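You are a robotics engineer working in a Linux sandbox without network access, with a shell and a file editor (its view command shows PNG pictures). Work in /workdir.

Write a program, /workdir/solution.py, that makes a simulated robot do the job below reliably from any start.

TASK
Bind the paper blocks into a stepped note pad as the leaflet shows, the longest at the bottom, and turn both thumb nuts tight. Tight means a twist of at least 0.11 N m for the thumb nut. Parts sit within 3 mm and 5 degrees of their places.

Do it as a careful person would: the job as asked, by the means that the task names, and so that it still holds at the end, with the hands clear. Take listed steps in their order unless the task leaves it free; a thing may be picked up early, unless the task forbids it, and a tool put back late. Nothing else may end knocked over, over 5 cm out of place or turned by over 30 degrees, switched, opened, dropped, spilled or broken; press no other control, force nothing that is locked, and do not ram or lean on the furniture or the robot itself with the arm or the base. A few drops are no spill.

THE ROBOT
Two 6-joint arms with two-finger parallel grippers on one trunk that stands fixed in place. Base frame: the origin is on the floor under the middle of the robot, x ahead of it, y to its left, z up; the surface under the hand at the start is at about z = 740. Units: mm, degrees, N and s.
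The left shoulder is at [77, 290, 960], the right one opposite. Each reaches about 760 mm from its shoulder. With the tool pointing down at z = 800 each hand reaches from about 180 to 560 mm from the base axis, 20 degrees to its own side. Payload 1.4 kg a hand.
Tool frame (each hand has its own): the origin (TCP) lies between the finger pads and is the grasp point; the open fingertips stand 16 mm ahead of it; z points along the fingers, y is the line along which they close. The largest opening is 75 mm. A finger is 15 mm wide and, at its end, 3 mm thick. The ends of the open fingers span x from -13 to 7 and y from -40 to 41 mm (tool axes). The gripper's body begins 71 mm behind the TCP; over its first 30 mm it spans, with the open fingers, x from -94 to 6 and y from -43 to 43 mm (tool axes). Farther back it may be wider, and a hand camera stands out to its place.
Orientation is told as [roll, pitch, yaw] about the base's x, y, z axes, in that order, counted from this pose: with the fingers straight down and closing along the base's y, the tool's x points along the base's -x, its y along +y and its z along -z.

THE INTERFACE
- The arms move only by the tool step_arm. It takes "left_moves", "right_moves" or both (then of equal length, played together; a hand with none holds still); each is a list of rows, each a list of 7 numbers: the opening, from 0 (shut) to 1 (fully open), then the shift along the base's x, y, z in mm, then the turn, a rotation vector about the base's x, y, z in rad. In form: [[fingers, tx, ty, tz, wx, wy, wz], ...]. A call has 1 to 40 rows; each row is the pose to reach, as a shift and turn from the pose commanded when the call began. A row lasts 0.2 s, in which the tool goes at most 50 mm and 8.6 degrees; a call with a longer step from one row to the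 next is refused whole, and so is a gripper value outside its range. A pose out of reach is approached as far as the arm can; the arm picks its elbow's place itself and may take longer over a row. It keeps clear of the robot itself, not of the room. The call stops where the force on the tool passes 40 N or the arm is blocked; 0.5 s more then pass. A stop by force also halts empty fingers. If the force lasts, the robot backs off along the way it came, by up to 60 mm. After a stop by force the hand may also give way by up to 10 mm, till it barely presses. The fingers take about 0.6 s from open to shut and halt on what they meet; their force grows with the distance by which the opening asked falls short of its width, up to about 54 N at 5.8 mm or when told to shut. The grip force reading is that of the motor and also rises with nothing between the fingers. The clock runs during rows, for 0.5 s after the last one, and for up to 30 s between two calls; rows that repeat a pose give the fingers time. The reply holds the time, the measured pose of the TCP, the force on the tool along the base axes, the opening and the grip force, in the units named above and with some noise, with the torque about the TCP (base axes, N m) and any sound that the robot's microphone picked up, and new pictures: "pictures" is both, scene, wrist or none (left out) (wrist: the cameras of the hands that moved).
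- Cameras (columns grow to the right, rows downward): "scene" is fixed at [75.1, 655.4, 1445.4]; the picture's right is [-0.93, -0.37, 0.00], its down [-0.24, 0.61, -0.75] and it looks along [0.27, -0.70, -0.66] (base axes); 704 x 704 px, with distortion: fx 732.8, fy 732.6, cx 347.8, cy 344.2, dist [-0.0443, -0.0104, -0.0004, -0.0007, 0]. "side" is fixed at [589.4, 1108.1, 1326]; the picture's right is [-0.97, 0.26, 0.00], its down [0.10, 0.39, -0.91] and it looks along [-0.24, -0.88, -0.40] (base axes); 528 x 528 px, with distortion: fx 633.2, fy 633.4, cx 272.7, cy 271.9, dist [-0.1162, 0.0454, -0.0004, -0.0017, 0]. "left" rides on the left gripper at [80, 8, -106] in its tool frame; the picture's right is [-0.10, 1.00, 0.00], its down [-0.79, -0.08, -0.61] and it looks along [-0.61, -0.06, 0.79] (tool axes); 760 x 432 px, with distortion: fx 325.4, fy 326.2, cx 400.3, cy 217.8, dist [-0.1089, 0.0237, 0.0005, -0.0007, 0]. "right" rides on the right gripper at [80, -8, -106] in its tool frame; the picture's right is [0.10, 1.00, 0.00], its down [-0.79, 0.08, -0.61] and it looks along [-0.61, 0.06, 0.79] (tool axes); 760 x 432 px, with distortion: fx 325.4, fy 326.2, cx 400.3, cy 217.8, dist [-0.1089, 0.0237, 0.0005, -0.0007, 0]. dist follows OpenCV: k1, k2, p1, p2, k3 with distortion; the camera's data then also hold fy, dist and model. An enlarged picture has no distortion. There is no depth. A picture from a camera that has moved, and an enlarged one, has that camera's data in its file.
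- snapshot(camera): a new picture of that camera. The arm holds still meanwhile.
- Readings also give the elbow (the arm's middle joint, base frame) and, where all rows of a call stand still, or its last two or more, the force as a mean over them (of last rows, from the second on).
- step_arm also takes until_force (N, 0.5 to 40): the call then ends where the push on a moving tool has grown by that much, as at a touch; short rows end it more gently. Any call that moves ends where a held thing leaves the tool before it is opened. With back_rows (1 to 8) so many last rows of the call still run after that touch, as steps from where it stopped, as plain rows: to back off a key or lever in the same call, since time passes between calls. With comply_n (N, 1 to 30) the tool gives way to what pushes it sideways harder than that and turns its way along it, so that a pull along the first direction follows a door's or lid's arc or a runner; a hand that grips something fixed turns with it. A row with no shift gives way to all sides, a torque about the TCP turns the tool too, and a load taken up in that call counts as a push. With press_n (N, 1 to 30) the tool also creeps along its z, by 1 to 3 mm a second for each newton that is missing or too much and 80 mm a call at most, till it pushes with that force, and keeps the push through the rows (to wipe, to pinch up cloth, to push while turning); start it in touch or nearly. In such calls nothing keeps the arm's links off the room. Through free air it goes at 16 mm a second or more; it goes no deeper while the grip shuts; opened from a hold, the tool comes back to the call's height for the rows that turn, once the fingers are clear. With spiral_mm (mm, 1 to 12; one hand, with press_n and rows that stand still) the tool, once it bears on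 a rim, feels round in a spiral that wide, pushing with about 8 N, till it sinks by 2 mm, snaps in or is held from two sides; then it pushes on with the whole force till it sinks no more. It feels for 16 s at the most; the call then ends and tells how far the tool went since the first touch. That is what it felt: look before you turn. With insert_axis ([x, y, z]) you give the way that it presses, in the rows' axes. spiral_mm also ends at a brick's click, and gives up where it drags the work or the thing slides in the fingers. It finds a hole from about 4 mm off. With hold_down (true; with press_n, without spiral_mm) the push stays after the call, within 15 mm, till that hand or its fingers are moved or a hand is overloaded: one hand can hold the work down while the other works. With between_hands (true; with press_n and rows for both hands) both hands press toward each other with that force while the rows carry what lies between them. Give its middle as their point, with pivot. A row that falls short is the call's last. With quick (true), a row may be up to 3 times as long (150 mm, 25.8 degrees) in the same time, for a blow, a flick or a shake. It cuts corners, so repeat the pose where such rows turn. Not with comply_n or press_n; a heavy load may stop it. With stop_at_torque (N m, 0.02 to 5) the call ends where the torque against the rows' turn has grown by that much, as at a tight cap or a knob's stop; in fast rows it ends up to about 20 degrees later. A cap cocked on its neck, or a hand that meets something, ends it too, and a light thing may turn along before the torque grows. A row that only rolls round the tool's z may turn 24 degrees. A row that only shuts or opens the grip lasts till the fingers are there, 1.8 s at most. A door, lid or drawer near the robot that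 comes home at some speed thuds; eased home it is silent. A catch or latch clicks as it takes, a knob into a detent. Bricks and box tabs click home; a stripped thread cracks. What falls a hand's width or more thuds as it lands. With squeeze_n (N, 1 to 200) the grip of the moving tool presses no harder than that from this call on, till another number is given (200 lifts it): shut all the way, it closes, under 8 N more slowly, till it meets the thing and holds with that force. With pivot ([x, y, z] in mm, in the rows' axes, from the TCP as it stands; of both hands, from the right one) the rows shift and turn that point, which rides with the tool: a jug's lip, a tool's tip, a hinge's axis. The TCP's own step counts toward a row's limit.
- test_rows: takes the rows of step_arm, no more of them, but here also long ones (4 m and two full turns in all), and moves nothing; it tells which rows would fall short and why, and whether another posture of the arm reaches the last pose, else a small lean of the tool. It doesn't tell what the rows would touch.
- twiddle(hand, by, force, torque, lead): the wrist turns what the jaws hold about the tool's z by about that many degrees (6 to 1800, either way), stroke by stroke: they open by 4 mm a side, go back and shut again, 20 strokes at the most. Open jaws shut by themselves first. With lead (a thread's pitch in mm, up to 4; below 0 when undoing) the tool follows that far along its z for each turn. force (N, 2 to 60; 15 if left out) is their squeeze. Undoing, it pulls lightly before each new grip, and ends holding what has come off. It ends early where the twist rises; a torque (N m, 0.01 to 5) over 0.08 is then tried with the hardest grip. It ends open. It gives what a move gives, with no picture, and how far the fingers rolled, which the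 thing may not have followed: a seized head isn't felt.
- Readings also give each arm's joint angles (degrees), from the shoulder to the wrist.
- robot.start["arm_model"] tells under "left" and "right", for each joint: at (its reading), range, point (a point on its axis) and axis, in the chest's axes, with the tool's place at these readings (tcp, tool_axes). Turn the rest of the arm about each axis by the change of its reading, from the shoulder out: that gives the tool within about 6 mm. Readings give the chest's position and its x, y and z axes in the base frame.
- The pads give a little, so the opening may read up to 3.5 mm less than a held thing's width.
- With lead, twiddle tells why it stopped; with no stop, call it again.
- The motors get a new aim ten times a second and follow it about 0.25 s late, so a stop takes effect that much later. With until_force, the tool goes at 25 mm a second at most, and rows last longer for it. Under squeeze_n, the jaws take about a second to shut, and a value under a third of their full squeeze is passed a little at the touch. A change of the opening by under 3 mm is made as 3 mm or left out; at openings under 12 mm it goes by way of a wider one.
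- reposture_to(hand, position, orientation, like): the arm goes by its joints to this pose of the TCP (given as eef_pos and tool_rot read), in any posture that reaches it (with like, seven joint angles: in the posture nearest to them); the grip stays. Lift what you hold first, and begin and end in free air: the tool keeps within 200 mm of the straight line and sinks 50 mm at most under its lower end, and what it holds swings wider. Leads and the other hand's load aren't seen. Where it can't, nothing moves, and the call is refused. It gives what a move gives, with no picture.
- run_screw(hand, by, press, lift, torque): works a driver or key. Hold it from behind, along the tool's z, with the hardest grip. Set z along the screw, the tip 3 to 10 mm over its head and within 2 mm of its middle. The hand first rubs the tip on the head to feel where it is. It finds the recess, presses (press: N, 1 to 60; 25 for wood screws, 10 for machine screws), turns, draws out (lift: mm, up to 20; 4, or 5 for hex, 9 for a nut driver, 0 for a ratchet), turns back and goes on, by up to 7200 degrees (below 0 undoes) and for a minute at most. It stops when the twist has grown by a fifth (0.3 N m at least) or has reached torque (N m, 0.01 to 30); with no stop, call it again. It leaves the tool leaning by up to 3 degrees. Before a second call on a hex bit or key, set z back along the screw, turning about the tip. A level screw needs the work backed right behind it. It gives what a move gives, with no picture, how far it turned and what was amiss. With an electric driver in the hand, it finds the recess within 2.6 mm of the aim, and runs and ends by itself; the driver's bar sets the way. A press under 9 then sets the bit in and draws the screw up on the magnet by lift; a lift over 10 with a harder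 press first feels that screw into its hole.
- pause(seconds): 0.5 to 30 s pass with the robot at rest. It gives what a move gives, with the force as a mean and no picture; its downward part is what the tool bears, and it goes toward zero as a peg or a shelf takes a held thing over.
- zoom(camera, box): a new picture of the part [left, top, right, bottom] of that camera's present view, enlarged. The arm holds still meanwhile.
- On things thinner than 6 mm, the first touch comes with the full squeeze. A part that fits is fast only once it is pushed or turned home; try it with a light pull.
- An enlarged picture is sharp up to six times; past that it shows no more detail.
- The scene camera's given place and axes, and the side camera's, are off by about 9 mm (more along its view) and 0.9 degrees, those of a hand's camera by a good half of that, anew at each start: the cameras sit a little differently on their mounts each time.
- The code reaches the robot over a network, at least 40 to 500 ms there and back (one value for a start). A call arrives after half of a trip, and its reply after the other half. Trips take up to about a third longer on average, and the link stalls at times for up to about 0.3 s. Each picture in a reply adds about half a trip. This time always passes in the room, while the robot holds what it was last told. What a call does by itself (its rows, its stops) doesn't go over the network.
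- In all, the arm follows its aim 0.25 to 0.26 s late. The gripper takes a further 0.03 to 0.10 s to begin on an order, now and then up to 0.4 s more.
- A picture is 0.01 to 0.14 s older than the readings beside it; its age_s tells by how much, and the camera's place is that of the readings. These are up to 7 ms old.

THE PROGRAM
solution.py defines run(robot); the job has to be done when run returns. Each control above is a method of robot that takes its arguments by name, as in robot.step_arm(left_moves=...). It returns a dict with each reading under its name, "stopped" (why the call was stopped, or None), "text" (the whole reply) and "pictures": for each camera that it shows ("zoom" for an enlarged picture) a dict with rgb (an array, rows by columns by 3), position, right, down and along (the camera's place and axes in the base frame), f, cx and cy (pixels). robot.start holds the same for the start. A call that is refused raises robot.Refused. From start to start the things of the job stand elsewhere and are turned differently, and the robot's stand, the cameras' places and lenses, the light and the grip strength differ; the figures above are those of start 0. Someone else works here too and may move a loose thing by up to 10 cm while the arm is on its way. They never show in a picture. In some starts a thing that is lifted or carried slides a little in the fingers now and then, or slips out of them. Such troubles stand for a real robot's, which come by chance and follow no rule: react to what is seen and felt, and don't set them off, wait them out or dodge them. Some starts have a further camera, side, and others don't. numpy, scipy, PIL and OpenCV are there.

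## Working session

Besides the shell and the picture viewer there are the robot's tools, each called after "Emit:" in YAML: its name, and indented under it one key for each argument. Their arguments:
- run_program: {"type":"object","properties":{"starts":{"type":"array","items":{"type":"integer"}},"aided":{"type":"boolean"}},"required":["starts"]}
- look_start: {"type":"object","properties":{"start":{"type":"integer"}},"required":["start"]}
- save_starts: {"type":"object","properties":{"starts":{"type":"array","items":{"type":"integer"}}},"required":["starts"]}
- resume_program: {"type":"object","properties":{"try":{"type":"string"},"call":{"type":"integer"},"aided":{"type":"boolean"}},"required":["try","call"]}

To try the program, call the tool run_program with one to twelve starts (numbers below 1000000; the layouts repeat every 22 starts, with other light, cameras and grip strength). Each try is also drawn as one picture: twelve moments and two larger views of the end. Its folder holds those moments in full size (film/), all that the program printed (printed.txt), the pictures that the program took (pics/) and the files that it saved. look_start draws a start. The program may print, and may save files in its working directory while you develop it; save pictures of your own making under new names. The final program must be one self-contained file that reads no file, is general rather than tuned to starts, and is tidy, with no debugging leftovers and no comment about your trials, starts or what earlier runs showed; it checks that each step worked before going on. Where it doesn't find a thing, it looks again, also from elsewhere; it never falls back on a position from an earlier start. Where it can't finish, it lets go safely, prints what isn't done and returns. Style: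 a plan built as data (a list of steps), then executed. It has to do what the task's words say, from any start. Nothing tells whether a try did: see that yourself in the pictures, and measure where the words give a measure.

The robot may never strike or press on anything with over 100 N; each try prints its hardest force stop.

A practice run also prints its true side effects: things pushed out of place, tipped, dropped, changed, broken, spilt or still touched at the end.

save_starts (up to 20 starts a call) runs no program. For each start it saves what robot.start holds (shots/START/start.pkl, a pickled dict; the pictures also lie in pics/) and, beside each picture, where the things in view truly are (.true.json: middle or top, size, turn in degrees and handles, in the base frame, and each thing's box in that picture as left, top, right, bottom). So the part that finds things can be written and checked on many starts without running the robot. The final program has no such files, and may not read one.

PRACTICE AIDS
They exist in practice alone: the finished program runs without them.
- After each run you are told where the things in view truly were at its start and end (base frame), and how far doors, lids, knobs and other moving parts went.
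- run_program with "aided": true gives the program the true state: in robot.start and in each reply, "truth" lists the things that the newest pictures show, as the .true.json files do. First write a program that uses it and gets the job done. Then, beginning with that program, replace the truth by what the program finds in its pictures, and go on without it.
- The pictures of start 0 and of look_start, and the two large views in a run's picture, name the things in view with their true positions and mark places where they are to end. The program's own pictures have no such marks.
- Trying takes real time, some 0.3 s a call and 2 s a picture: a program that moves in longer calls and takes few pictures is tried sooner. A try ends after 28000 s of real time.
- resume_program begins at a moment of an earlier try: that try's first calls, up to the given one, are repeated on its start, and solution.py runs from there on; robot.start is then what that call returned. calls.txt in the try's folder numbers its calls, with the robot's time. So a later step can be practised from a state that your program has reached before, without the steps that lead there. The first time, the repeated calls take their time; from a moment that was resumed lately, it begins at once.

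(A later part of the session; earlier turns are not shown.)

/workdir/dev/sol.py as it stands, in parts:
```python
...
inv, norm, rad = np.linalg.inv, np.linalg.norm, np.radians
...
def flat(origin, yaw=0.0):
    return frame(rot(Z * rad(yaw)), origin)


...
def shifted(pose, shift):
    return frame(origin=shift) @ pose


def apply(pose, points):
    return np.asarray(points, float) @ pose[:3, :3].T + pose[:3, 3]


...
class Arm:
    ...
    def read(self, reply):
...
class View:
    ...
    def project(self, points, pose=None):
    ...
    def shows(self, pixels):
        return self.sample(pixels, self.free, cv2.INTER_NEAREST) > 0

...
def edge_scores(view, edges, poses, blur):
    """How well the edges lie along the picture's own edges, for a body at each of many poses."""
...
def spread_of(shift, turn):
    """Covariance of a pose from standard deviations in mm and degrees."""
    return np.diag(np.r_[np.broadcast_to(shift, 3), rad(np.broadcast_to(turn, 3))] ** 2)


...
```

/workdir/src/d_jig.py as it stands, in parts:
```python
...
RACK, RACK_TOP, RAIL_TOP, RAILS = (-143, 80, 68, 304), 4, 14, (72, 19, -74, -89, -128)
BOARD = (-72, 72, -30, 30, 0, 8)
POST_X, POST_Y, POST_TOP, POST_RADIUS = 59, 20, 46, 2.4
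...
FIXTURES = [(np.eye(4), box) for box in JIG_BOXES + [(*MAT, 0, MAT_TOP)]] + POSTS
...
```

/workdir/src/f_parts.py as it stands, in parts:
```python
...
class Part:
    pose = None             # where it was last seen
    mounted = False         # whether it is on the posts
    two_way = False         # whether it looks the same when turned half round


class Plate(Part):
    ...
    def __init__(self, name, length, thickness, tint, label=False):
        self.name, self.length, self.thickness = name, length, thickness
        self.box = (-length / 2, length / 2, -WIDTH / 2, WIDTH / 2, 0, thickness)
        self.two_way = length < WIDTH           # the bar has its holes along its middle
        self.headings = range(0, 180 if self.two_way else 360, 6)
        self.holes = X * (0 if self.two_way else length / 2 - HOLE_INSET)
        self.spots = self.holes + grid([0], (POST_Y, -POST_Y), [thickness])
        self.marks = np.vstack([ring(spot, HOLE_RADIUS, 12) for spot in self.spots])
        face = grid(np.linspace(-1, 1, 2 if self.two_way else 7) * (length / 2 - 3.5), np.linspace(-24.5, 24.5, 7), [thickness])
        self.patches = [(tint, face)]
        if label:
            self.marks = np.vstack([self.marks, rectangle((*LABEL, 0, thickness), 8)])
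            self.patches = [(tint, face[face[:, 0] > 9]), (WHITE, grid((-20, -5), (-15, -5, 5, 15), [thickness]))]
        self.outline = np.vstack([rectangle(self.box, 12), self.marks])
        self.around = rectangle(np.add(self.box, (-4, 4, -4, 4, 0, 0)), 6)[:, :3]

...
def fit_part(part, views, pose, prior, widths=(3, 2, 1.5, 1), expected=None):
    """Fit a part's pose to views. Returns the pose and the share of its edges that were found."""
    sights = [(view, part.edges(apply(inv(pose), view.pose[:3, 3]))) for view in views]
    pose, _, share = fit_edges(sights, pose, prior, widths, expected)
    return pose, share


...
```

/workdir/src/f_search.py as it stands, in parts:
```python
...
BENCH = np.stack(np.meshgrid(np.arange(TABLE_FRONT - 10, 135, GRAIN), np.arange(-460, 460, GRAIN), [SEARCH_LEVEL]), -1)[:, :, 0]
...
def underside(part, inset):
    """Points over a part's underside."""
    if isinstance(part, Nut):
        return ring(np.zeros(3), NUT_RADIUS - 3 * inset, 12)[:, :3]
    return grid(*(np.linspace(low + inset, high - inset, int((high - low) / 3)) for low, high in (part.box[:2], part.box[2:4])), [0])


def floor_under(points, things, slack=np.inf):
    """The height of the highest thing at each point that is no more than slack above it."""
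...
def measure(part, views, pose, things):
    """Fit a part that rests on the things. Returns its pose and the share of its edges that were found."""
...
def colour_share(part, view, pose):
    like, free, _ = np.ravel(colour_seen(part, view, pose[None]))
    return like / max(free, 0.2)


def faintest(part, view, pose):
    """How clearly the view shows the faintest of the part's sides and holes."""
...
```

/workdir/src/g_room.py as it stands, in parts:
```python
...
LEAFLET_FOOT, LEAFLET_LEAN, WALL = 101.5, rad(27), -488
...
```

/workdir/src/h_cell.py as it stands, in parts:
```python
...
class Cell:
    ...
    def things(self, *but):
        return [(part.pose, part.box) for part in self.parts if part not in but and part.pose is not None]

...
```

```bash
cd /workdir; cat src/f_search.py src/g_room.py src/h_cell.py
```

```text
# ---------------------------------------------------------------- finding parts

GRAIN, SEARCH_LEVEL, PADDED = 1.5, 14, (675, 288)
BENCH = np.stack(np.meshgrid(np.arange(TABLE_FRONT - 10, 135, GRAIN), np.arange(-460, 460, GRAIN), [SEARCH_LEVEL]), -1)[:, :, 0]


def layers(part, view):
    """Edges, dark spots and the part's colours, on a level grid over the bench: x along columns, y along rows."""
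    pixels = view.project(BENCH)
    plan = View(dict(rgb=view.sample(pixels), f=1, cx=0, cy=0), None, view.cast)
    plan.free = cv2.erode(view.shows(pixels).astype(np.uint8), np.ones((3, 3)))
    grey = cv2.GaussianBlur(np.log(plan.image.mean(2) + 10), (0, 0), 1.2)
    xx, xy, yy = (cv2.Sobel(grey, -1, 2 - k, k, scale=1 / 4) for k in range(3))
    dent = np.maximum(xx + yy - np.hypot(xx - yy, 2 * xy), 0) * plan.free
    spots = cv2.GaussianBlur(cv2.dilate(dent / (dent + 0.03), np.ones((3, 3))), (0, 0), 0.8)
    return np.array([*np.moveaxis(plan.directions(1.2), 2, 0), spots, *(plan.likeness(tint)[..., 0] for tint, _ in part.patches)])


def template(part, heading):
    """What those layers should hold about a part with this heading."""
    turn, kernel = rot(Z * rad(heading)).T, np.zeros((3 + len(part.patches), *PADDED), np.float32)
    dx, dy, _ = (part.outline[:, 3:6] @ turn).T
    terms = [(0, part.outline, 2 * (dy * dy - dx * dx)), (1, part.outline, -4 * dx * dy), (2, part.spots, 1), (3, part.around, -0.5)]
    for layer, points, weights in terms + [(3 + k, points, 1 / len(part.patches)) for k, (_, points) in enumerate(part.patches)]:
        columns, rows, _ = np.round(-points[:, :3] @ turn / GRAIN).astype(int).T
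        np.add.at(kernel[layer], (rows, columns), weights / max(len(points), 1))
    return kernel


def candidates(part, view, count):
    """The likeliest poses of a part that lies about level anywhere in the view, each with its score."""
    spectra = fft.rfft2(layers(part, view).astype(np.float32), PADDED)
    best, which, found = np.full(BENCH.shape[:2], -np.inf), 0, []
    for heading in part.headings:
        score = fft.irfft2((spectra * fft.rfft2(template(part, heading))).sum(0), PADDED)[:best.shape[0], :best.shape[1]]
        best, which = np.maximum(best, score), np.where(score > best, heading, which)
    for _ in range(count):
        cell = np.unravel_index(np.argmax(best), best.shape)
        found.append((best[cell], flat(BENCH[cell] - Z * part.thickness, which[cell])))
        best[norm(BENCH - BENCH[cell], axis=2) < 12] = -np.inf
    return found


def colour_seen(part, view, poses):
    """For each pose: the share of the part's top that has its colour, the share in view, and the colour around it."""
    def shares(tint, points):
        return view.sample(view.project(spread_out(poses, points)), view.likeness(tint)).mean(1)
    like, free = np.mean([shares(*patch) for patch in part.patches], 0).T
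    return like, free, shares(part.patches[0][0], part.around)[:, 0]


def fitness(part, view, poses, blur):
    """How well the part's colour and outline fit the view, at each of the poses."""
    like, free, around = colour_seen(part, view, poses)
    leaning = np.arccos(np.minimum(poses[:, 2, 2], 1))
    return like - 0.3 * free - 0.5 * around + (blur + 1) * edge_scores(view, part.outline, poses, blur) - 0.5 * leaning


def hunt(part, view, pose, shift, depth, lean):
    """Narrow in on a part from a rough pose, by drawing poses about the best ones so far."""
    sight = (view.pose - pose)[:3, 3] / (view.pose - pose)[2, 3]
    spread = spread_of((shift, shift, 0.1), (lean, lean, shift * (len(part.headings) > 1)))
    spread[:3, :3] += depth ** 2 * np.outer(sight, sight)
    middle, chance = np.zeros(6), np.random.default_rng(0)
    for blur in (3, 3, 2, 2, 1.5, 1.5, 1, 1):
        steps = chance.multivariate_normal(middle, spread, 250)
        best = steps[np.argsort(-fitness(part, view, scattered(pose, steps), blur))[:20]]
        spread = 0.25 * spread + (best - middle).T @ (best - middle) / len(best)
        middle = best[:10].mean(0)
    return scattered(pose, middle[None])[0]


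def in_sight(part, view, pose):
    """The share of the part's outline that the view shows; nothing if the part is seen at a flat angle."""
    sight = (view.pose - pose)[:3, 3]
    facing = sight @ pose[:3, 2] > 0.4 * norm(sight) and abs(sight @ view.pose[:3, 0]) < 0.62 * norm(sight)
    return facing * view.shows(view.project(apply(pose, part.outline[:, :3]))).mean()


def underside(part, inset):
    """Points over a part's underside."""
    if isinstance(part, Nut):
        return ring(np.zeros(3), NUT_RADIUS - 3 * inset, 12)[:, :3]
    return grid(*(np.linspace(low + inset, high - inset, int((high - low) / 3)) for low, high in (part.box[:2], part.box[2:4])), [0])


def floor_under(points, things, slack=np.inf):
    """The height of the highest thing at each point that is no more than slack above it."""
    heights = np.zeros(len(points))
    for pose, box in things:
        local = (points - pose[:3, 3]) @ pose[:3, :3]
        top = points[:, 2] + (box[5] - local[:, 2]) / pose[2, 2]
        inside = ((local[:, :2] > box[0:4:2]) & (local[:, :2] < box[1:4:2])).all(1) & (top < points[:, 2] + slack)
        heights = np.maximum(heights, top * inside)
    return heights


def measure(part, views, pose, things):
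    """Fit a part that rests on the things. Returns its pose and the share of its edges that were found."""
    pose, share = fit_part(part, views, pose, spread_of(3, (part.lean / 3, part.lean / 3, 3)), (4, 3, 2, 1.5, 1))
    level = lean_of(pose) < 3
    if level:
        pose = flat(pose[:3, 3], yaw_of(pose))
    base, sight = apply(pose, underside(part, 1.5)), views[0].pose[:3, 3] - pose[:3, 3]
    gap = (base[:, 2] - floor_under(base, things, 6)).min()
    if gap < 8:
        lean = 0.2 if level else 1.5
        pose, share = fit_part(part, views, shifted(pose, -sight * gap / sight[2]), spread_of((2, 2, 0.1), (lean, lean, 2)))
    return pose, share


def colour_share(part, view, pose):
    like, free, _ = np.ravel(colour_seen(part, view, pose[None]))
    return like / max(free, 0.2)


def faintest(part, view, pose):
    """How clearly the view shows the faintest of the part's sides and holes."""
    scores = []
    for edges in np.split(part.outline, range(12, len(part.outline), 12))[:6]:
        shown = view.shows(view.project(apply(pose, edges[:, :3])))
        if shown.mean() > 0.5:
            scores.append(edge_scores(view, edges[shown], pose[None], 1.5)[0])
    LOG("   sides", None, None, None, np.round(np.array(scores) * 100).astype(int))
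    return min(scores, default=0)


# ---------------------------------------------------------------- room for the hand

LEAFLET_FOOT, LEAFLET_LEAN, WALL = 101.5, rad(27), -488
TIP = np.array([5.2, 0, 16])            # the fingertips' lowest corner when the tool leans forward
HAND_CORNERS = corners((-94, 6, -56, 56, -101, -60))
TIP_POINTS = np.array([np.array(a) + (np.array(b) - a) * part for part in (0, 0.1, 0.2, 0.35, 0.55, 0.75, 1) for a, b in (
    ((5.2, 0, 16), (5, 0, -12)), ((5.2, 3, 16), (5, 8.5, -12)), ((0, 0, 16), (-10, 0, -12)), ((0, 3, 16), (-10, 7, -12)),
    ((-5.7, 0, 16), (-28, 0, -10)), ((-5.7, 3, 16), (-28, 4, -10)))])
TILTS = range(12, 49, 3)
LEAST_BEND = 24


def gripping(corner, tilt):
    """The tool's pose that puts the fingertips' lowest corner at the origin of this frame."""
    return corner @ tool((0, 0, 0), 0, tilt) @ frame(origin=-TIP)


def open_for(width):
    return min(width + 12, 75)


def pokes(points, things, side, above):
    """Whether a point comes within these margins of a thing, given as (pose, box)."""
    for pose, box in things:
        local = (points - pose[:3, 3]) @ pose[:3, :3]
        if ((local > np.subtract(box[0::2], side)) & (local < np.add(box[1::2], (side, side, above)))).all(1).any():
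            return True
    return False


def has_room(hand, pose, openings, things, margin=1.5):
    """Whether the fingers, at these openings, the gripper and its camera are clear of the things and the room."""
    tips = apply(pose, np.vstack([finger(TIP_POINTS, opening, way) for opening in openings for way in (1, -1)]))
    body, camera = apply(pose, HAND_CORNERS), apply(pose, hand.mount[None, :3, 3])
    everything = np.vstack([tips, body, camera + (15, -20, 0)])
    if (everything[:, 0] - LEAFLET_FOOT - everything[:, 2] * np.tan(LEAFLET_LEAN) > -15).any():
        return False
    if tips[:, 2].min() < margin - 1.3 or camera[0, 2] < 28 or everything[:, 1].min() < WALL:
        return False
    return not (pokes(tips, things, margin, margin - 1.3) or pokes(body, things, 5, 5) or pokes(camera, things, 25, 22))


def can_close(hand, pose, width, things, margin=1.5):
    """Whether the hand can come down to this pose and close on this width."""
    openings = np.linspace(width, open_for(width), 3)
    return all(has_room(hand, shifted(pose, Z * lift), openings, things, margin) for lift in (0, 8))


def elbow_bend(hand, poses):
    """The least bend of the elbow at these poses; 0 where one is out of reach or near a joint's limit."""
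    angles, least = hand.rest, 180
    for pose in poses:
        angles, miss = hand.solve(pose, angles, margin=4)
        if miss > 0.5:
            return 0
        least = min(least, angles[2])
    return least


def choose_grip(hands, part, pose, targets, things):
    """The best way to take a part from a pose to the targets, or None.

    Returns the hand, the tool's pose in the part's frame, the width held and the turn to give the targets.
    """
    grips = part.grips()
    options = sorted((grip[0] + tilt + 3 * max(tilt - 36, 0), tilt, k) for k, grip in enumerate(grips) for tilt in TILTS)
    best, lowest = None, np.inf
    for cost, tilt, k in options:
        if cost >= lowest:
            break
        _, corner, width, turns = grips[k]
        grip = gripping(corner, tilt)
        if not can_close(hands[0], pose @ grip, width, things):
            continue
        for hand in hands:
            taking = elbow_bend(hand, [pose @ grip, shifted(pose @ grip, Z * 45)])
            for turn in [flat((0, 0, 0), yaw) for yaw in turns if taking > LEAST_BEND]:
                goals = [target @ turn @ grip for target in targets]
                placing = elbow_bend(hand, goals) * has_room(hand, shifted(goals[0], Z * 5), [width], [])
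                total = cost + max(60 - placing, 0) + 0.5 * max(50 - taking, 0) + 2 * (hand.way * pose[1, 3] < 0)
                if placing > LEAST_BEND and total < lowest:
                    best, lowest = (hand, grip, width, turn), total
    return best


def lies_on(other, part):
    """Whether some of another part lies over this one or touches it."""
    points = apply(inv(part.pose) @ other.pose, underside(other, 0))
    return pokes(points[points[:, 2] > -2], [(np.eye(4), part.box)], 1, 40)


def free_places(part, others, near):
    """Poses in which a part would lie level and clear of the posts and the other parts, the nearest first."""
    spots, base = grid(np.arange(-160, 61, 10), np.arange(-280, 281, 20), [0]), underside(part, 0)
    clear = grid(*(np.linspace(low - 16, high + 16, 16) for low, high in (part.box[:2], part.box[2:4])), [0])
    for spot in spots[np.argsort(norm(spots[:, :2] - near, axis=1))]:
        heights = floor_under(base + spot, FIXTURES)
        bearing = base[heights > heights.max() - 0.2, :2]
        if (bearing.min(0) < -6).all() and (bearing.max(0) > 6).all() and not floor_under(clear + spot, others + PAD).any():
            yield flat(spot + Z * heights.max())


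# ---------------------------------------------------------------- moving about and looking

CLEAR_HEIGHT = 85           # a hand whose TCP is this high passes over the posts and all else
SURVEY_HEIGHT = 270
SURVEY = [(-130, -150), (30, -150), (30, 150), (-130, 150)]
MORE_SPOTS = [(-50, -210), (-50, -330), (-50, 0), (-50, 230), (-150, -280), (-150, 0), (-150, 280), (50, -290), (50, 0), (50, 290)]


def viewpoint(hand, spot, height, heading, tilt):
    """Tool pose whose camera, at this height, sees the spot clear of the fingers."""
    sight, pose = rot(Z * rad(heading)) @ (np.tan(rad(tilt + 19)), 0, -1), tool((0, 0, 0), heading, tilt)
    return shifted(pose, spot - sight * (height - spot[2]) - apply(pose, hand.mount[:3, 3]))


class Cell:
    """The two hands, the jig and the parts on it."""

    def __init__(self, robot):
        self.robot, self.busy = robot, None
        self.hands = [Hand(robot, name) for name in ("left", "right")]
        self.plates, self.nuts = [Plate(*row) for row in PLATES], [Nut(), Nut()]
        self.parts = self.plates + self.nuts

    def things(self, *but):
        return [(part.pose, part.box) for part in self.parts if part not in but and part.pose is not None]

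    def park(self, hand):
        self.busy = hand
        self.travel(hand, hand.to_job @ tool((250, 20 + 320 * hand.way, 970)))
        self.busy = None

    def travel(self, hand, goal, **options):
        """Go to a pose over the top of everything, with the other hand out of the way."""
        if self.busy not in (None, hand):
            self.park(self.busy)
        self.busy, pose = hand, hand.pose
        start, end = (shifted(p, Z * max(CLEAR_HEIGHT - p[2, 3], 0)) for p in (pose, goal))
        rise, drop = ([high] if low[2, 3] < CLEAR_HEIGHT else [] for low, high in ((pose, start), (goal, end)))
        hand.move(*rise, *hand.waypoints(start, end), *drop, goal, **options)

    def viewpoints(self, spot, height, hands, turn=0):
        """The hands and poses from which a spot can be seen, the best first."""
        options = []
        for hand in hands:
            toward = hand.heading_to(spot)
            for heading in (0, toward / 2, toward):
                for tilt in (0, 12, 24, 36):
                    pose = viewpoint(hand, spot, height, heading + turn, tilt)
                    if pose[2, 3] > 70 and has_room(hand, pose, [75], []) and elbow_bend(hand, [pose]) > 45:
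                        options.append((tilt + 0.4 * abs(heading) + 0.3 * abs(toward) + 3 * (hand is not self.busy), hand, pose))
        return [option[1:] for option in sorted(options, key=lambda option: option[0])]

    def look(self, hand, rough=False):
        """A picture from where the hand is, placed in the job frame; None if the jig is not made out in it."""
        shot = hand.snapshot()
        for rough in (False, True)[rough:]:
            (view,), share = hand.locate([shot], self.things(), rough)
            if share > FOUND:
                return view
            LOG("look failed", None, [view], None, hand.name, rough, share)
        return None

    def calibrate(self, hand):
        """Let a hand find its fingers, against the light leaflet, and then the jig. Returns whether it did."""
        spots = sorted(SURVEY, key=lambda spot: spot[0] - hand.way * spot[1])
        for _, pose in [found for spot in spots for found in self.viewpoints(np.r_[spot, 0], SURVEY_HEIGHT, [hand])[:1]][:3]:
            self.travel(hand, tool(pose[:3, 3], yaw_of(pose), 36), grip=75)
            if hand.find_fingers():
                hand.move(pose)
                view = self.look(hand, rough=True)
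                if view:
                    hand.find_cast(view)
                    return True
        return False

    def find_jig(self):
        """Find the jig and keep the hands that can work on it."""
        hands, shots = {hand.name: hand for hand in self.hands}, self.robot.start["pictures"]
        for _ in range(2):
            for hand in hands.values():
                hand.to_job = flat((0, 0, -TABLE_HEIGHT))
            views = [hands[name].view_of(shot) if name in hands else View(shot, shifted(camera_pose(shot), -Z * TABLE_HEIGHT))
                     for name, shot in shots.items()]
            for jig in guess_jig(views):
                for hand in hands.values():
                    self.park(hand)
                    hand.to_job = inv(shifted(jig, Z * TABLE_HEIGHT))
                able = [hand for hand in hands.values() if self.calibrate(hand)]
                if able:
                    self.hands = able
                    return
            shots = {name: self.robot.snapshot(camera=name)["pictures"][name] for name in shots}
        raise Trouble("the binding jig is not to be seen")

    def identify(self, part, hand, view, pose, shift, depth, lean):
        """Look closely for a part about this pose, give or take so much, and note where it is. Returns whether it is there."""
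        pose = hunt(part, view, pose, shift, depth, lean)
        twin = any(type(other) is type(part) and other is not part and other.pose is not None
                   and norm((other.pose - pose)[:2, 3]) < 10 for other in self.nuts)
        if twin or in_sight(part, view, pose) < 0.4 or colour_share(part, view, pose) < 0.45:
            return False
        views = [view, hand.close_up(view, apply(pose, corners(part.box)))]
        pose, share = measure(part, views, pose, FIXTURES + self.things(part))
        colour, marks = colour_share(part, view, pose), faintest(part, views[1], pose)
        found = share > 0.5 and colour > 0.45 and marks > 0.05
        LOG("identify", part, views, pose, found, "share", share, "col", colour, "marks", marks, pose[:3, 3], yaw_of(pose), lean_of(pose))
        if found:
            part.pose = pose
        return found

    def search(self, wanted, last_seen=None):
        """Look the bench over, from more and more sides, till the wanted parts are seen."""
        spots = [(spot, SURVEY_HEIGHT, 0) for spot in SURVEY] + [(spot, 230, 0) for spot in MORE_SPOTS]
        spots += [(spot, 230, turn) for turn in (35, -35) for spot in SURVEY + MORE_SPOTS]
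        if last_seen is not None:
            spots = [(last_seen[:2], SURVEY_HEIGHT, 0)] + sorted(spots, key=lambda s: norm(s[0] - last_seen[:2]) + 9 * abs(s[2]) - 3 * s[1])
        for part in wanted:
            part.pose = None
        for spot, height, turn in spots:
            for hand, pose in self.viewpoints(np.r_[spot, 0], height, self.hands, turn)[:1]:
                self.travel(hand, pose, grip=75)
                view = self.look(hand)
                for part in [part for part in wanted if view and part.pose is None]:
                    for score, guess in candidates(part, view, 4):
                        if score > 1.5 and in_sight(part, view, guess) > 0.7 and self.identify(part, hand, view, guess, 2, 8, part.lean):
                            break
            if all(part.pose is not None for part in wanted):
                return
        raise Trouble("not to be seen: " + ", ".join(part.name for part in wanted if part.pose is None))

    def find_parts(self):
        self.search([part for part in self.parts if part.pose is None])
```

```bash
cd /workdir; cat src/i_job.py
```

```text
# ---------------------------------------------------------------- the job

ASIDE = (-120, 0)           # where things are put that are in the way
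PITCH_PER_DEGREE, RUN_SQUEEZE, FIRM_SQUEEZE = 0.8 / 360, 15, 45


class Job(Cell):
    level = BOARD[5]        # the top of the stack
    last_seen = None        # where the part in work was last known to be

    def take(self, part, hand, grip, width):
        """Pick a part up with this hold on it. Returns whether it did; if not, where it lies is noted anew."""
        planned = part.pose
        self.travel(hand, shifted(planned @ grip, Z * 40), grip=open_for(width))
        view = self.look(hand)
        if not (view and self.identify(part, hand, view, planned, 2, 2, part.lean / 4)):
            self.search([part], planned[:3, 3])
            return False
        goal = part.pose @ grip
        if not can_close(hand, goal, width, FIXTURES + self.things(part), 0.7):
            return False
        hand.move(hand.nose_up(shifted(goal, Z * 16), TIP, 1.8))
        hand.glide(TIP, apply(goal, TIP) + Z * 6, step=1.2)
        for _ in range(3):
            hand.glide(TIP, apply(part.pose @ grip, TIP), step=1.2)
            view = self.look(hand) or hand.view_of(hand.snapshot())
            pose, share = fit_part(part, [view], part.pose, spread_of((1.5, 1.5, 0.3), (0.3, 0.3, 1.5)))
            miss = apply(inv(pose) @ view.pose @ inv(hand.mount), TIP) - apply(grip, TIP)
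            LOG("  down", part, [view], pose, share, miss, colour_share(part, view, pose))
            if share < 0.45 or colour_share(part, view, pose) < 0.4:
                self.search([part], planned[:3, 3])
                return False
            part.pose = pose
            if (abs(miss) < (3, 2.5, 1.2)).all():
                break
        hold = inv(hand.pose) @ part.pose
        hand.fingers(0, squeeze_n=part.squeeze)
        hand.part, hand.hold, hand.width, self.last_seen = part, hold, width, part.pose[:3, 3]
        hand.hold[1, 3], part.pose = 0, None
        LOG("grip", part, None, None, hand.name, hand.opening, 180 - lean_of(grip), apply(grip, TIP))
        if not hand.holds():
            hand.let_go()
            self.search([part], planned[:3, 3])
            return False
        hand.move(shifted(hand.pose, Z * 30))
        return True

    def fetch(self, part, targets, hands):
        """Get a part into a hand that can bring it to the targets. Returns the hand and the turn to give the targets."""
        for _ in range(7):
            if part.pose is None:
                self.search([part], self.last_seen)
            loose = [other for other in self.parts if other is not part and not other.mounted and other.pose is not None]
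            over = [other for other in loose if lies_on(other, part) and other.pose[2, 3] > part.pose[2, 3] - 8]
            way = None if over else choose_grip(hands, part, part.pose, targets, FIXTURES + self.things(part))
            if way is None:
                near = [other for other in loose if norm((other.pose - part.pose)[:2, 3]) < 110]
                self.clear_way(part, targets, hands, over + sorted(near, key=lambda other: other.box[1]), bool(over))
            elif self.take(part, *way[:3]):
                return way[0], way[3]
        raise Trouble(f"the {part.name} cannot be picked up")

    def clear_way(self, part, targets, hands, near, covered):
        """Move what hinders the taking of a part, or else that part to where it is easier to take."""
        for other in near:
            if covered or choose_grip(hands, part, part.pose, targets, FIXTURES + self.things(part, other)):
                if self.set_aside(other):
                    return
        if covered or not self.set_aside(part, lambda place: choose_grip(hands, part, place, targets, FIXTURES + self.things(part))):
            raise Trouble(f"there is no way to take the {part.name}")

    def set_aside(self, part, suits=lambda place: True):
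        """Move a part to a free place that suits. Returns whether there is one in reach."""
        places = islice(free_places(part, self.things(), ASIDE), 0, 40, 5)
        for place in places:
            if choose_grip(self.hands, part, part.pose, [place], FIXTURES + self.things(part)) and suits(place):
                LOG("aside", part, None, None, place[:3, 3])
                hand, turn = self.fetch(part, [place], self.hands)
                self.put_down(hand, place @ turn)
                return True
        return False

    def put_down(self, hand, place):
        """Lay what the hand holds down at this place."""
        part = hand.part
        self.travel(hand, shifted(place, Z * 20) @ inv(hand.hold))
        self.inspect(hand, strict=False)
        goal = place @ inv(hand.hold)
        tips = apply(goal, np.vstack([finger(TIP_POINTS[:6], opening, way) for opening in (hand.width, 70) for way in (1, -1)]))
        lift = max((floor_under(tips, FIXTURES) - tips[:, 2]).max() + 1, 0.3)
        hand.move(shifted(goal, Z * (lift + 6)))
        hand.glide(TIP, apply(goal, TIP) + Z * lift, step=1.2, dive=0.3, free=False)
        hand.let_go()
        part.pose = place

    def inspect(self, hand, strict=True):
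        """See where the hand is and how its part sits in it. Returns the part's pose."""
        part, shot, pose = hand.part, hand.snapshot(), hand.pose @ hand.hold
        close = hand.enlarge(hand.view_of(shot), apply(pose, corners((-30, 12, -30, 30, 0, 4)) + part.holes), 25)
        views, share = hand.locate([shot, close], self.things() + [(pose, part.box)])
        tool_pose, fits = views[0].pose @ inv(hand.mount), []
        for slack in (5, 14):
            fits.append(fit_held(part, views, tool_pose, hand.hold, slack))
            if fits[-1][1] > 0.7:
                break
        pose, seen = max(fits, key=lambda fit: fit[1])
        LOG("inspect", part, views, pose, share, seen, "slip", offset(inv(tool_pose @ hand.hold) @ pose, np.eye(4)),
            "at", np.r_[apply(pose, part.holes), rotvec(pose[:3, :3])])
        if seen > 0.55:
            hand.hold = inv(hand.pose) @ pose
        elif strict:
            raise Trouble(f"the {part.name} is not made out between the fingers")
        return pose

    def lower_onto_posts(self, hand, seat, depth):
        """Lower the held part, in line with its seat, till the posts' tips are this deep in its holes."""
        part = hand.part
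        spot = apply(seat, part.holes) * (1, 1, 0)

        def goal(height):
            return shifted(seat, Z * (height - seat[2, 3])) @ inv(hand.hold)

        def glide(height, **options):
            hand.glide(apply(hand.hold, part.holes), spot + Z * (POST_TOP + height), **options)

        self.travel(hand, goal(POST_TOP + 14))
        self.inspect(hand)
        for _ in range(6):
            if not has_room(hand, goal(POST_TOP), [hand.width], []):
                break
            hand.move(hand.nose_up(goal(POST_TOP + 13), apply(hand.hold, part.holes), 1.8))
            glide(7, step=1.2)
            self.inspect(hand)
            glide(2.5)
            glide(-depth - 3, free=False)
            off = apply(self.inspect(hand), part.holes) - spot
            if off[2] < POST_TOP - depth and norm(off[:2]) < 3:
                return
        raise Trouble(f"the {part.name} does not go onto the posts")

    def seated(self, part, seat, hand):
        """Look whether a plate lies on the stack with the posts through its holes."""
        view = self.look(hand) or hand.view_of(hand.snapshot())
        views = [view, hand.close_up(view, apply(seat, corners((-30, 12, -30, 30, 0, 4)) + part.holes), 25)]
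        pose, share = fit_part(part, views, seat, spread_of(1.5, 1.5), (4, 3, 2, 1.5, 1))
        off, colour = offset(pose, seat), colour_share(part, view, pose)
        LOG("seated", part, views, pose, share, colour, off)
        return share > 0.55 and colour > 0.4 and (abs(off) < (2.5, 3, 1.8, *rad((3, 3, 4)))).all()

    def view_pad(self):
        """Bring a hand to where it sees the posts."""
        for hand, pose in self.viewpoints(np.array([POST_X - 15, 0, self.level]), 190, self.hands)[:1]:
            self.travel(hand, pose, grip=75)
            return hand
        raise Trouble("no hand can look at the posts")

    def thread(self, part):
        """Put a plate over the posts and down on the stack."""
        seat = flat(np.array([POST_X, 0, self.level]) - part.holes)
        if part.pose is not None or not self.seated(part, seat, self.view_pad()):
            hand, turn = self.fetch(part, [seat, shifted(seat, Z * (POST_TOP + 12 - self.level))], self.hands)
            self.lower_onto_posts(hand, seat @ turn, 2.2)
            lift = max(1.5 - apply(inv(hand.hold), TIP)[2], 0.5)
            if self.level + lift < apply(hand.pose @ hand.hold, part.holes)[2] - 1.5:
                hand.move(shifted(seat @ turn, Z * lift) @ inv(hand.hold), step=3, free=False)
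            hand.let_go()
            if not self.seated(part, seat, hand):
                raise Trouble(f"the {part.name} does not lie flat on the stack")
        part.pose, part.mounted = seat, True
        self.level += part.thickness

    def stroke_plan(self, post):
        """The hand, its hold on a nut on this post, and the headings between which it can swing."""
        plans = []
        for hand in self.hands:
            middle = hand.heading_to(post)
            for tilt in range(24, 49, 3):
                grip = gripping(NUT_CORNER, tilt)
                for half in (55, 47, 40, 30, 20):
                    poses = [flat(post, middle + part * half) @ grip for part in (-1, 0, 1)]
                    if elbow_bend(hand, poses) > 45 and all(has_room(hand, pose, [28], FIXTURES[:-2]) for pose in poses):
                        plans.append((tilt + max(tilt - 39, 0) - half, hand, grip, (middle + half, middle - half)))
                        break
        if not plans:
            raise Trouble("no hand can turn the nut")
        return min(plans, key=lambda plan: plan[0])[1:]

    def nut_on_post(self, nut, post, hand):
        """Look for the nut on its post. Returns its height over the bar, or None."""
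        view = self.look(hand) or hand.view_of(hand.snapshot())
        views = [view, hand.close_up(view, post + corners((-12, 12, -12, 12, 0, 22)))]
        fits = [fit_part(nut, views, flat(post + Z * height), spread_of((0.7, 0.7, 2), 0.3)) for height in (0, 2, 4, 6)]
        pose, share = max(fits, key=lambda fit: fit[1])
        off, colour = pose[:3, 3] - post, colour_share(nut, view, pose)
        LOG("nut", nut, views, pose, share, colour, off)
        if share < 0.55 or colour < 0.4 or norm(off[:2]) > 3:
            return None
        nut.pose = pose
        return off[2]

    def start_nut(self, nut, side):
        """Set a nut on a post and give it its first turn."""
        post = np.array([POST_X, side * POST_Y, self.level])
        if nut.pose is not None or self.nut_on_post(nut, post, self.view_pad()) is None:
            hand, _, ends = self.stroke_plan(post)
            first, last = np.mean(ends) + 12, np.mean(ends) - 25
            hand, turn = self.fetch(nut, [flat(post, first), flat(post, last), flat(post + Z * 20, first)], [hand])
            hand.hold = hand.hold @ inv(turn)
            self.lower_onto_posts(hand, flat(post, first), 0.7)
            hand.swing(inv(hand.hold), post * (1, 1, 0) + Z * (POST_TOP - 3), last, free=False)
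            hand.let_go(30)
            if self.nut_on_post(nut, post, hand) is None:
                raise Trouble("the thumb nut does not stay on its post")
        nut.mounted = True

    def tighten(self, nut, side):
        """Turn a nut down its post, stroke by stroke, till it is tight."""
        post = np.array([POST_X, side * POST_Y, self.level])
        hand, grip, (first, last) = self.stroke_plan(post)
        self.travel(hand, flat(post + Z * 35, (first + last) / 2) @ grip, grip=28)
        height = self.nut_on_post(nut, post, hand)
        hand.move(flat(post + Z * (height + 8), (first + last) / 2) @ grip)
        hand.move(flat(post + Z * height, (first + last) / 2) @ grip)
        for stroke in range(45):
            centre = post + Z * height
            hand.swing(grip, centre, first)
            if stroke % 4 == 0:
                height = self.nut_on_post(nut, post, hand)
            firm = height < 0.7
            hand.fingers(0, squeeze_n=FIRM_SQUEEZE if firm else RUN_SQUEEZE)
            o = hand.opening
            stopped = hand.swing(grip, centre, last, free=False, stop_at_torque=0.2)
            LOG("stroke", None, None, None, stroke, height, firm, o, yaw_of(hand.pose) - last, hand.reply[hand.name + "_torque"][2],
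                apply(hand.pose @ inv(grip), np.zeros(3)) - centre, stopped)
            height = max(height - PITCH_PER_DEGREE * (first - last), 0)
            hand.fingers(27)
            self.extra = getattr(self, "extra", 0) + firm
            if self.extra > 6:
                break
        self.extra = 0
        hand.move(shifted(hand.pose, Z * 30))

    def recover(self):
        """After a mishap: lay down whatever is held, and rise."""
        for hand in self.hands:
            if hand.part and hand.holds():
                for place in islice(free_places(hand.part, self.things(), hand.pose[:2, 3] - (60, 0)), 40):
                    place = place @ flat((0, 0, 0), 0 if isinstance(hand.part, Plate) else yaw_of(hand.pose @ hand.hold))
                    if elbow_bend(hand, [place @ inv(hand.hold)]) > LEAST_BEND:
                        self.put_down(hand, place)
                        break
            if hand.part:
                self.last_seen = hand.pose[:3, 3]
                hand.let_go()

    def finish(self):
        for hand in self.hands:
            self.park(hand)


def run(robot):
    job = Job(robot)
    plan = [("find the jig", job.find_jig, ()), ("find the parts", job.find_parts, ())]
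    plan += [(f"put the {plate.name} on the posts", job.thread, (plate,)) for plate in job.plates]
    for nut, side, name in zip(job.nuts, (1, -1), ("left", "right")):
        plan += [(f"start the {name} thumb nut", job.start_nut, (nut, side)), (f"tighten the {name} thumb nut", job.tighten, (nut, side))]
    plan += [("take the hands clear", job.finish, ())]
    for index, (name, action, arguments) in enumerate(plan):
        STEP_HOOK(job, index, name)
        for _ in range(4):
            try:
                action(*arguments)
                break
            except (Trouble, robot.Refused) as trouble:
                print(f"could not {name}: {trouble}")
                job.recover()
        else:
            print("not done:", "; ".join(step[0] for step in plan[index:]))
            job.finish()
            return
    print("done")
```

View /workdir/start0/pics/000_scene.png

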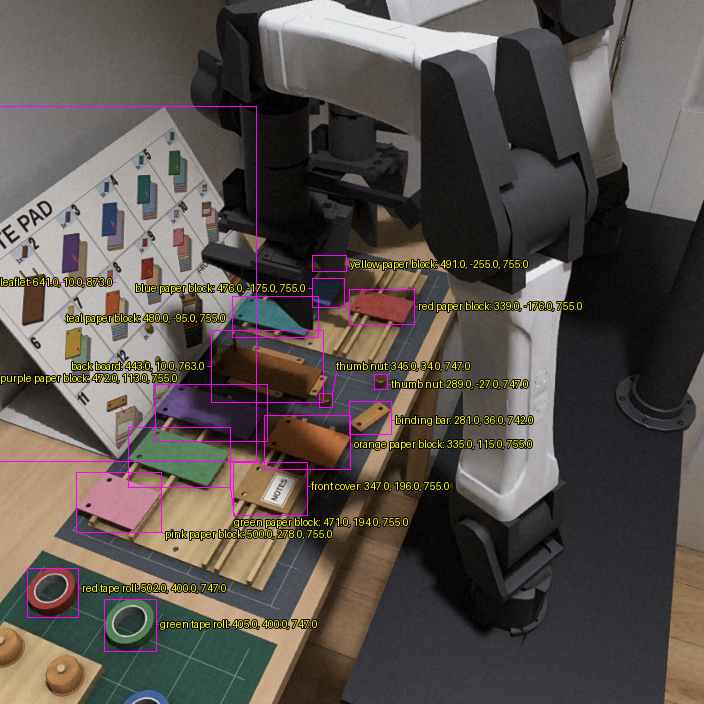

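```bash
cd /workdir; python3 - <<'E'
import re
p='src/f_search.py'; s=open(p).read()
s=s.replace('''    base, sight = apply(pose, underside(part, 1.5)), views[0].pose[:3, 3] - pose[:3, 3]
    gap = (base[:, 2] - floor_under(base, things, 6)).min()
    if gap < 8:
        lean = 0.2 if level else 1.5
        pose, share = fit_part(part, views, shifted(pose, -sight * gap / sight[2]), spread_of((2, 2, 0.1), (lean, lean, 2)))
    return pose, share
''','''    sight, lean = views[0].pose[:3, 3] - pose[:3, 3], 0.2 if level else 1.5
    base = apply(pose, underside(part, 1.5))
    gap = (base[:, 2] - floor_under(base, things, 6)).min()
    return fit_part(part, views, shifted(pose, -sight * gap / sight[2]), spread_of((2, 2, 0.1), (lean, lean, 2)))
''')
s=s.replace('''    pose, share = fit_part(part, views, pose, spread_of(3, (part.lean / 3''','''    pose, _ = fit_part(part, views, pose, spread_of(3, (part.lean / 3''')
s=s.replace('''    """How clearly the view shows the faintest of the part's sides and holes."""
    scores = []
    for edges in np.split(part.outline, range(12, len(part.outline), 12))[:6]:
        shown = view.shows(view.project(apply(pose, edges[:, :3])))
        if shown.mean() > 0.5:
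            scores.append(edge_scores(view, edges[shown], pose[None], 1.5)[0])
    LOG("   sides", None, None, None, np.round(np.array(scores) * 100).astype(int))
    return min(scores, default=0)
''','''    """How clearly the view shows the faintest of the part's features: each of its sides, and its holes together."""
    scores = []
    for edges in np.split(part.outline, (12, 24, 36, 48, 72))[:5]:
        shown = view.shows(view.project(apply(pose, edges[:, :3]))) if len(edges) else np.zeros(1)
        if shown.mean() > 0.45:
            scores.append(edge_scores(view, edges[shown], pose[None], 1.5)[0])
    LOG("   sides", None, None, None, np.round(np.array(scores) * 100).astype(int))
    return min(scores, default=0)
''')
s=s.replace('''    for _ in range(count):
        cell =''','''    best[(BENCH[..., 0] > LEAFLET_FOOT - 8) & (abs(BENCH[..., 1]) < LEAFLET_HALF)] = -np.inf
    for _ in range(count):
        cell =''')
open(p,'w').write(s)
p='src/g_room.py'; s=open(p).read()
s=s.replace("LEAFLET_FOOT, LEAFLET_LEAN, WALL = 101.5, rad(27), -488\n","")
open(p,'w').write(s)
p='src/d_jig.py'; s=open(p).read()
s=s.replace("BOARD = (-72","LEAFLET_FOOT, LEAFLET_HALF, LEAFLET_LEAN, WALL = 101.5, 210, rad(27), -488\nBOARD = (-72")
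open(p,'w').write(s)
p='src/h_cell.py'; s=open(p).read()
s=s.replace('''colour_share(part, view, pose) < 0.45:''','''colour_share(part, view, pose) < 0.38:''')
s=s.replace('''        pose, share = measure(part, views, pose, FIXTURES + self.things(part))
        colour, marks = colour_share(part, view, pose), faintest(part, views[1], pose)
        found = share > 0.5 and colour > 0.45 and marks > 0.05''','''        fits = [measure(part, views, pose @ flat((0, 0, 0), yaw), FIXTURES + self.things(part)) for yaw in part.ways]
        pose, share = max(fits, key=lambda fit: fit[1])
        colour, marks = colour_share(part, view, pose), faintest(part, views[1], pose)
        found = share > 0.5 and colour > 0.38 and marks > 0.05''')
open(p,'w').write(s)
p='src/f_parts.py'; s=open(p).read()
s=s.replace('''    two_way = False         # whether it looks the same when turned half round
''','''    ways = (0,)             # the turns that leave its outline alike but not the part
''')
s=s.replace('''        self.headings = range(0, 180 if self.two_way else 360, 6)
''','''        self.headings, self.ways = (range(0, 180, 6), (0,)) if self.two_way else (range(0, 360, 6), (0, 180))
''')
open(p,'w').write(s)
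E
python3 dev/build.py; cat dev/cmp.py; cat dev/mont.py; ls runs/033_start25
```

```text
from s1 import *
# compare surveyed poses with truth
for d in sorted(glob.glob('/workdir/runs/%s_*'%sys.argv[1]),key=lambda d:int(d.split('start')[-1])):
    st=int(d.split('start')[-1]); f=d+'/job02.pkl'
    L=open(d+'/log.txt').read().split('\n'); 
    if not os.path.exists(f): print(st,'NO SURVEY'); continue
    job=pickle.load(open(f,'rb')); out=[]
    for p in job.parts:
        c=apply(p.pose,Z*p.thickness/2*(p.name!='thumb nut')); e=min((c-t for t in tpos(st,p)),key=norm)
        if norm(e[:2])>2 or abs(e[2])>1.5 or (lean_of(p.pose)>1): out.append('%s %s lean %.0f'%(p.name[:4],e.round(1),lean_of(p.pose)))
    print(st,[l for l in L if l.startswith('== 2')][0][-16:],out)
import cv2,sys,numpy as np
def mont(ims,cols=2,out='/workdir/pics/z.png',scale=1.0):
    ims=[cv2.imread(f) if isinstance(f,str) else f for f in ims]
    if scale!=1: ims=[cv2.resize(i,None,fx=scale,fy=scale,interpolation=cv2.INTER_AREA) for i in ims]
    h=max(i.shape[0] for i in ims); w=max(i.shape[1] for i in ims)
    rows=-(-len(ims)//cols); M=np.zeros((rows*h,cols*w,3),np.uint8)
    for k,i in enumerate(ims): M[k//cols*h:k//cols*h+i.shape[0],k%cols*w:k%cols*w+i.shape[1]]=i if i.ndim==3 else i[...,None]
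    cv2.imwrite(out,M)
if __name__=='__main__':
    d=sys.argv[1]; mont([f'{d}/pics/{n}.png' for n in sys.argv[2:]])
calls.txt
dbg
film
film.png
job00.pkl
job01.pkl
job02.pkl
log.txt
pics
printed.txt
rec.pkl
solution.py
```

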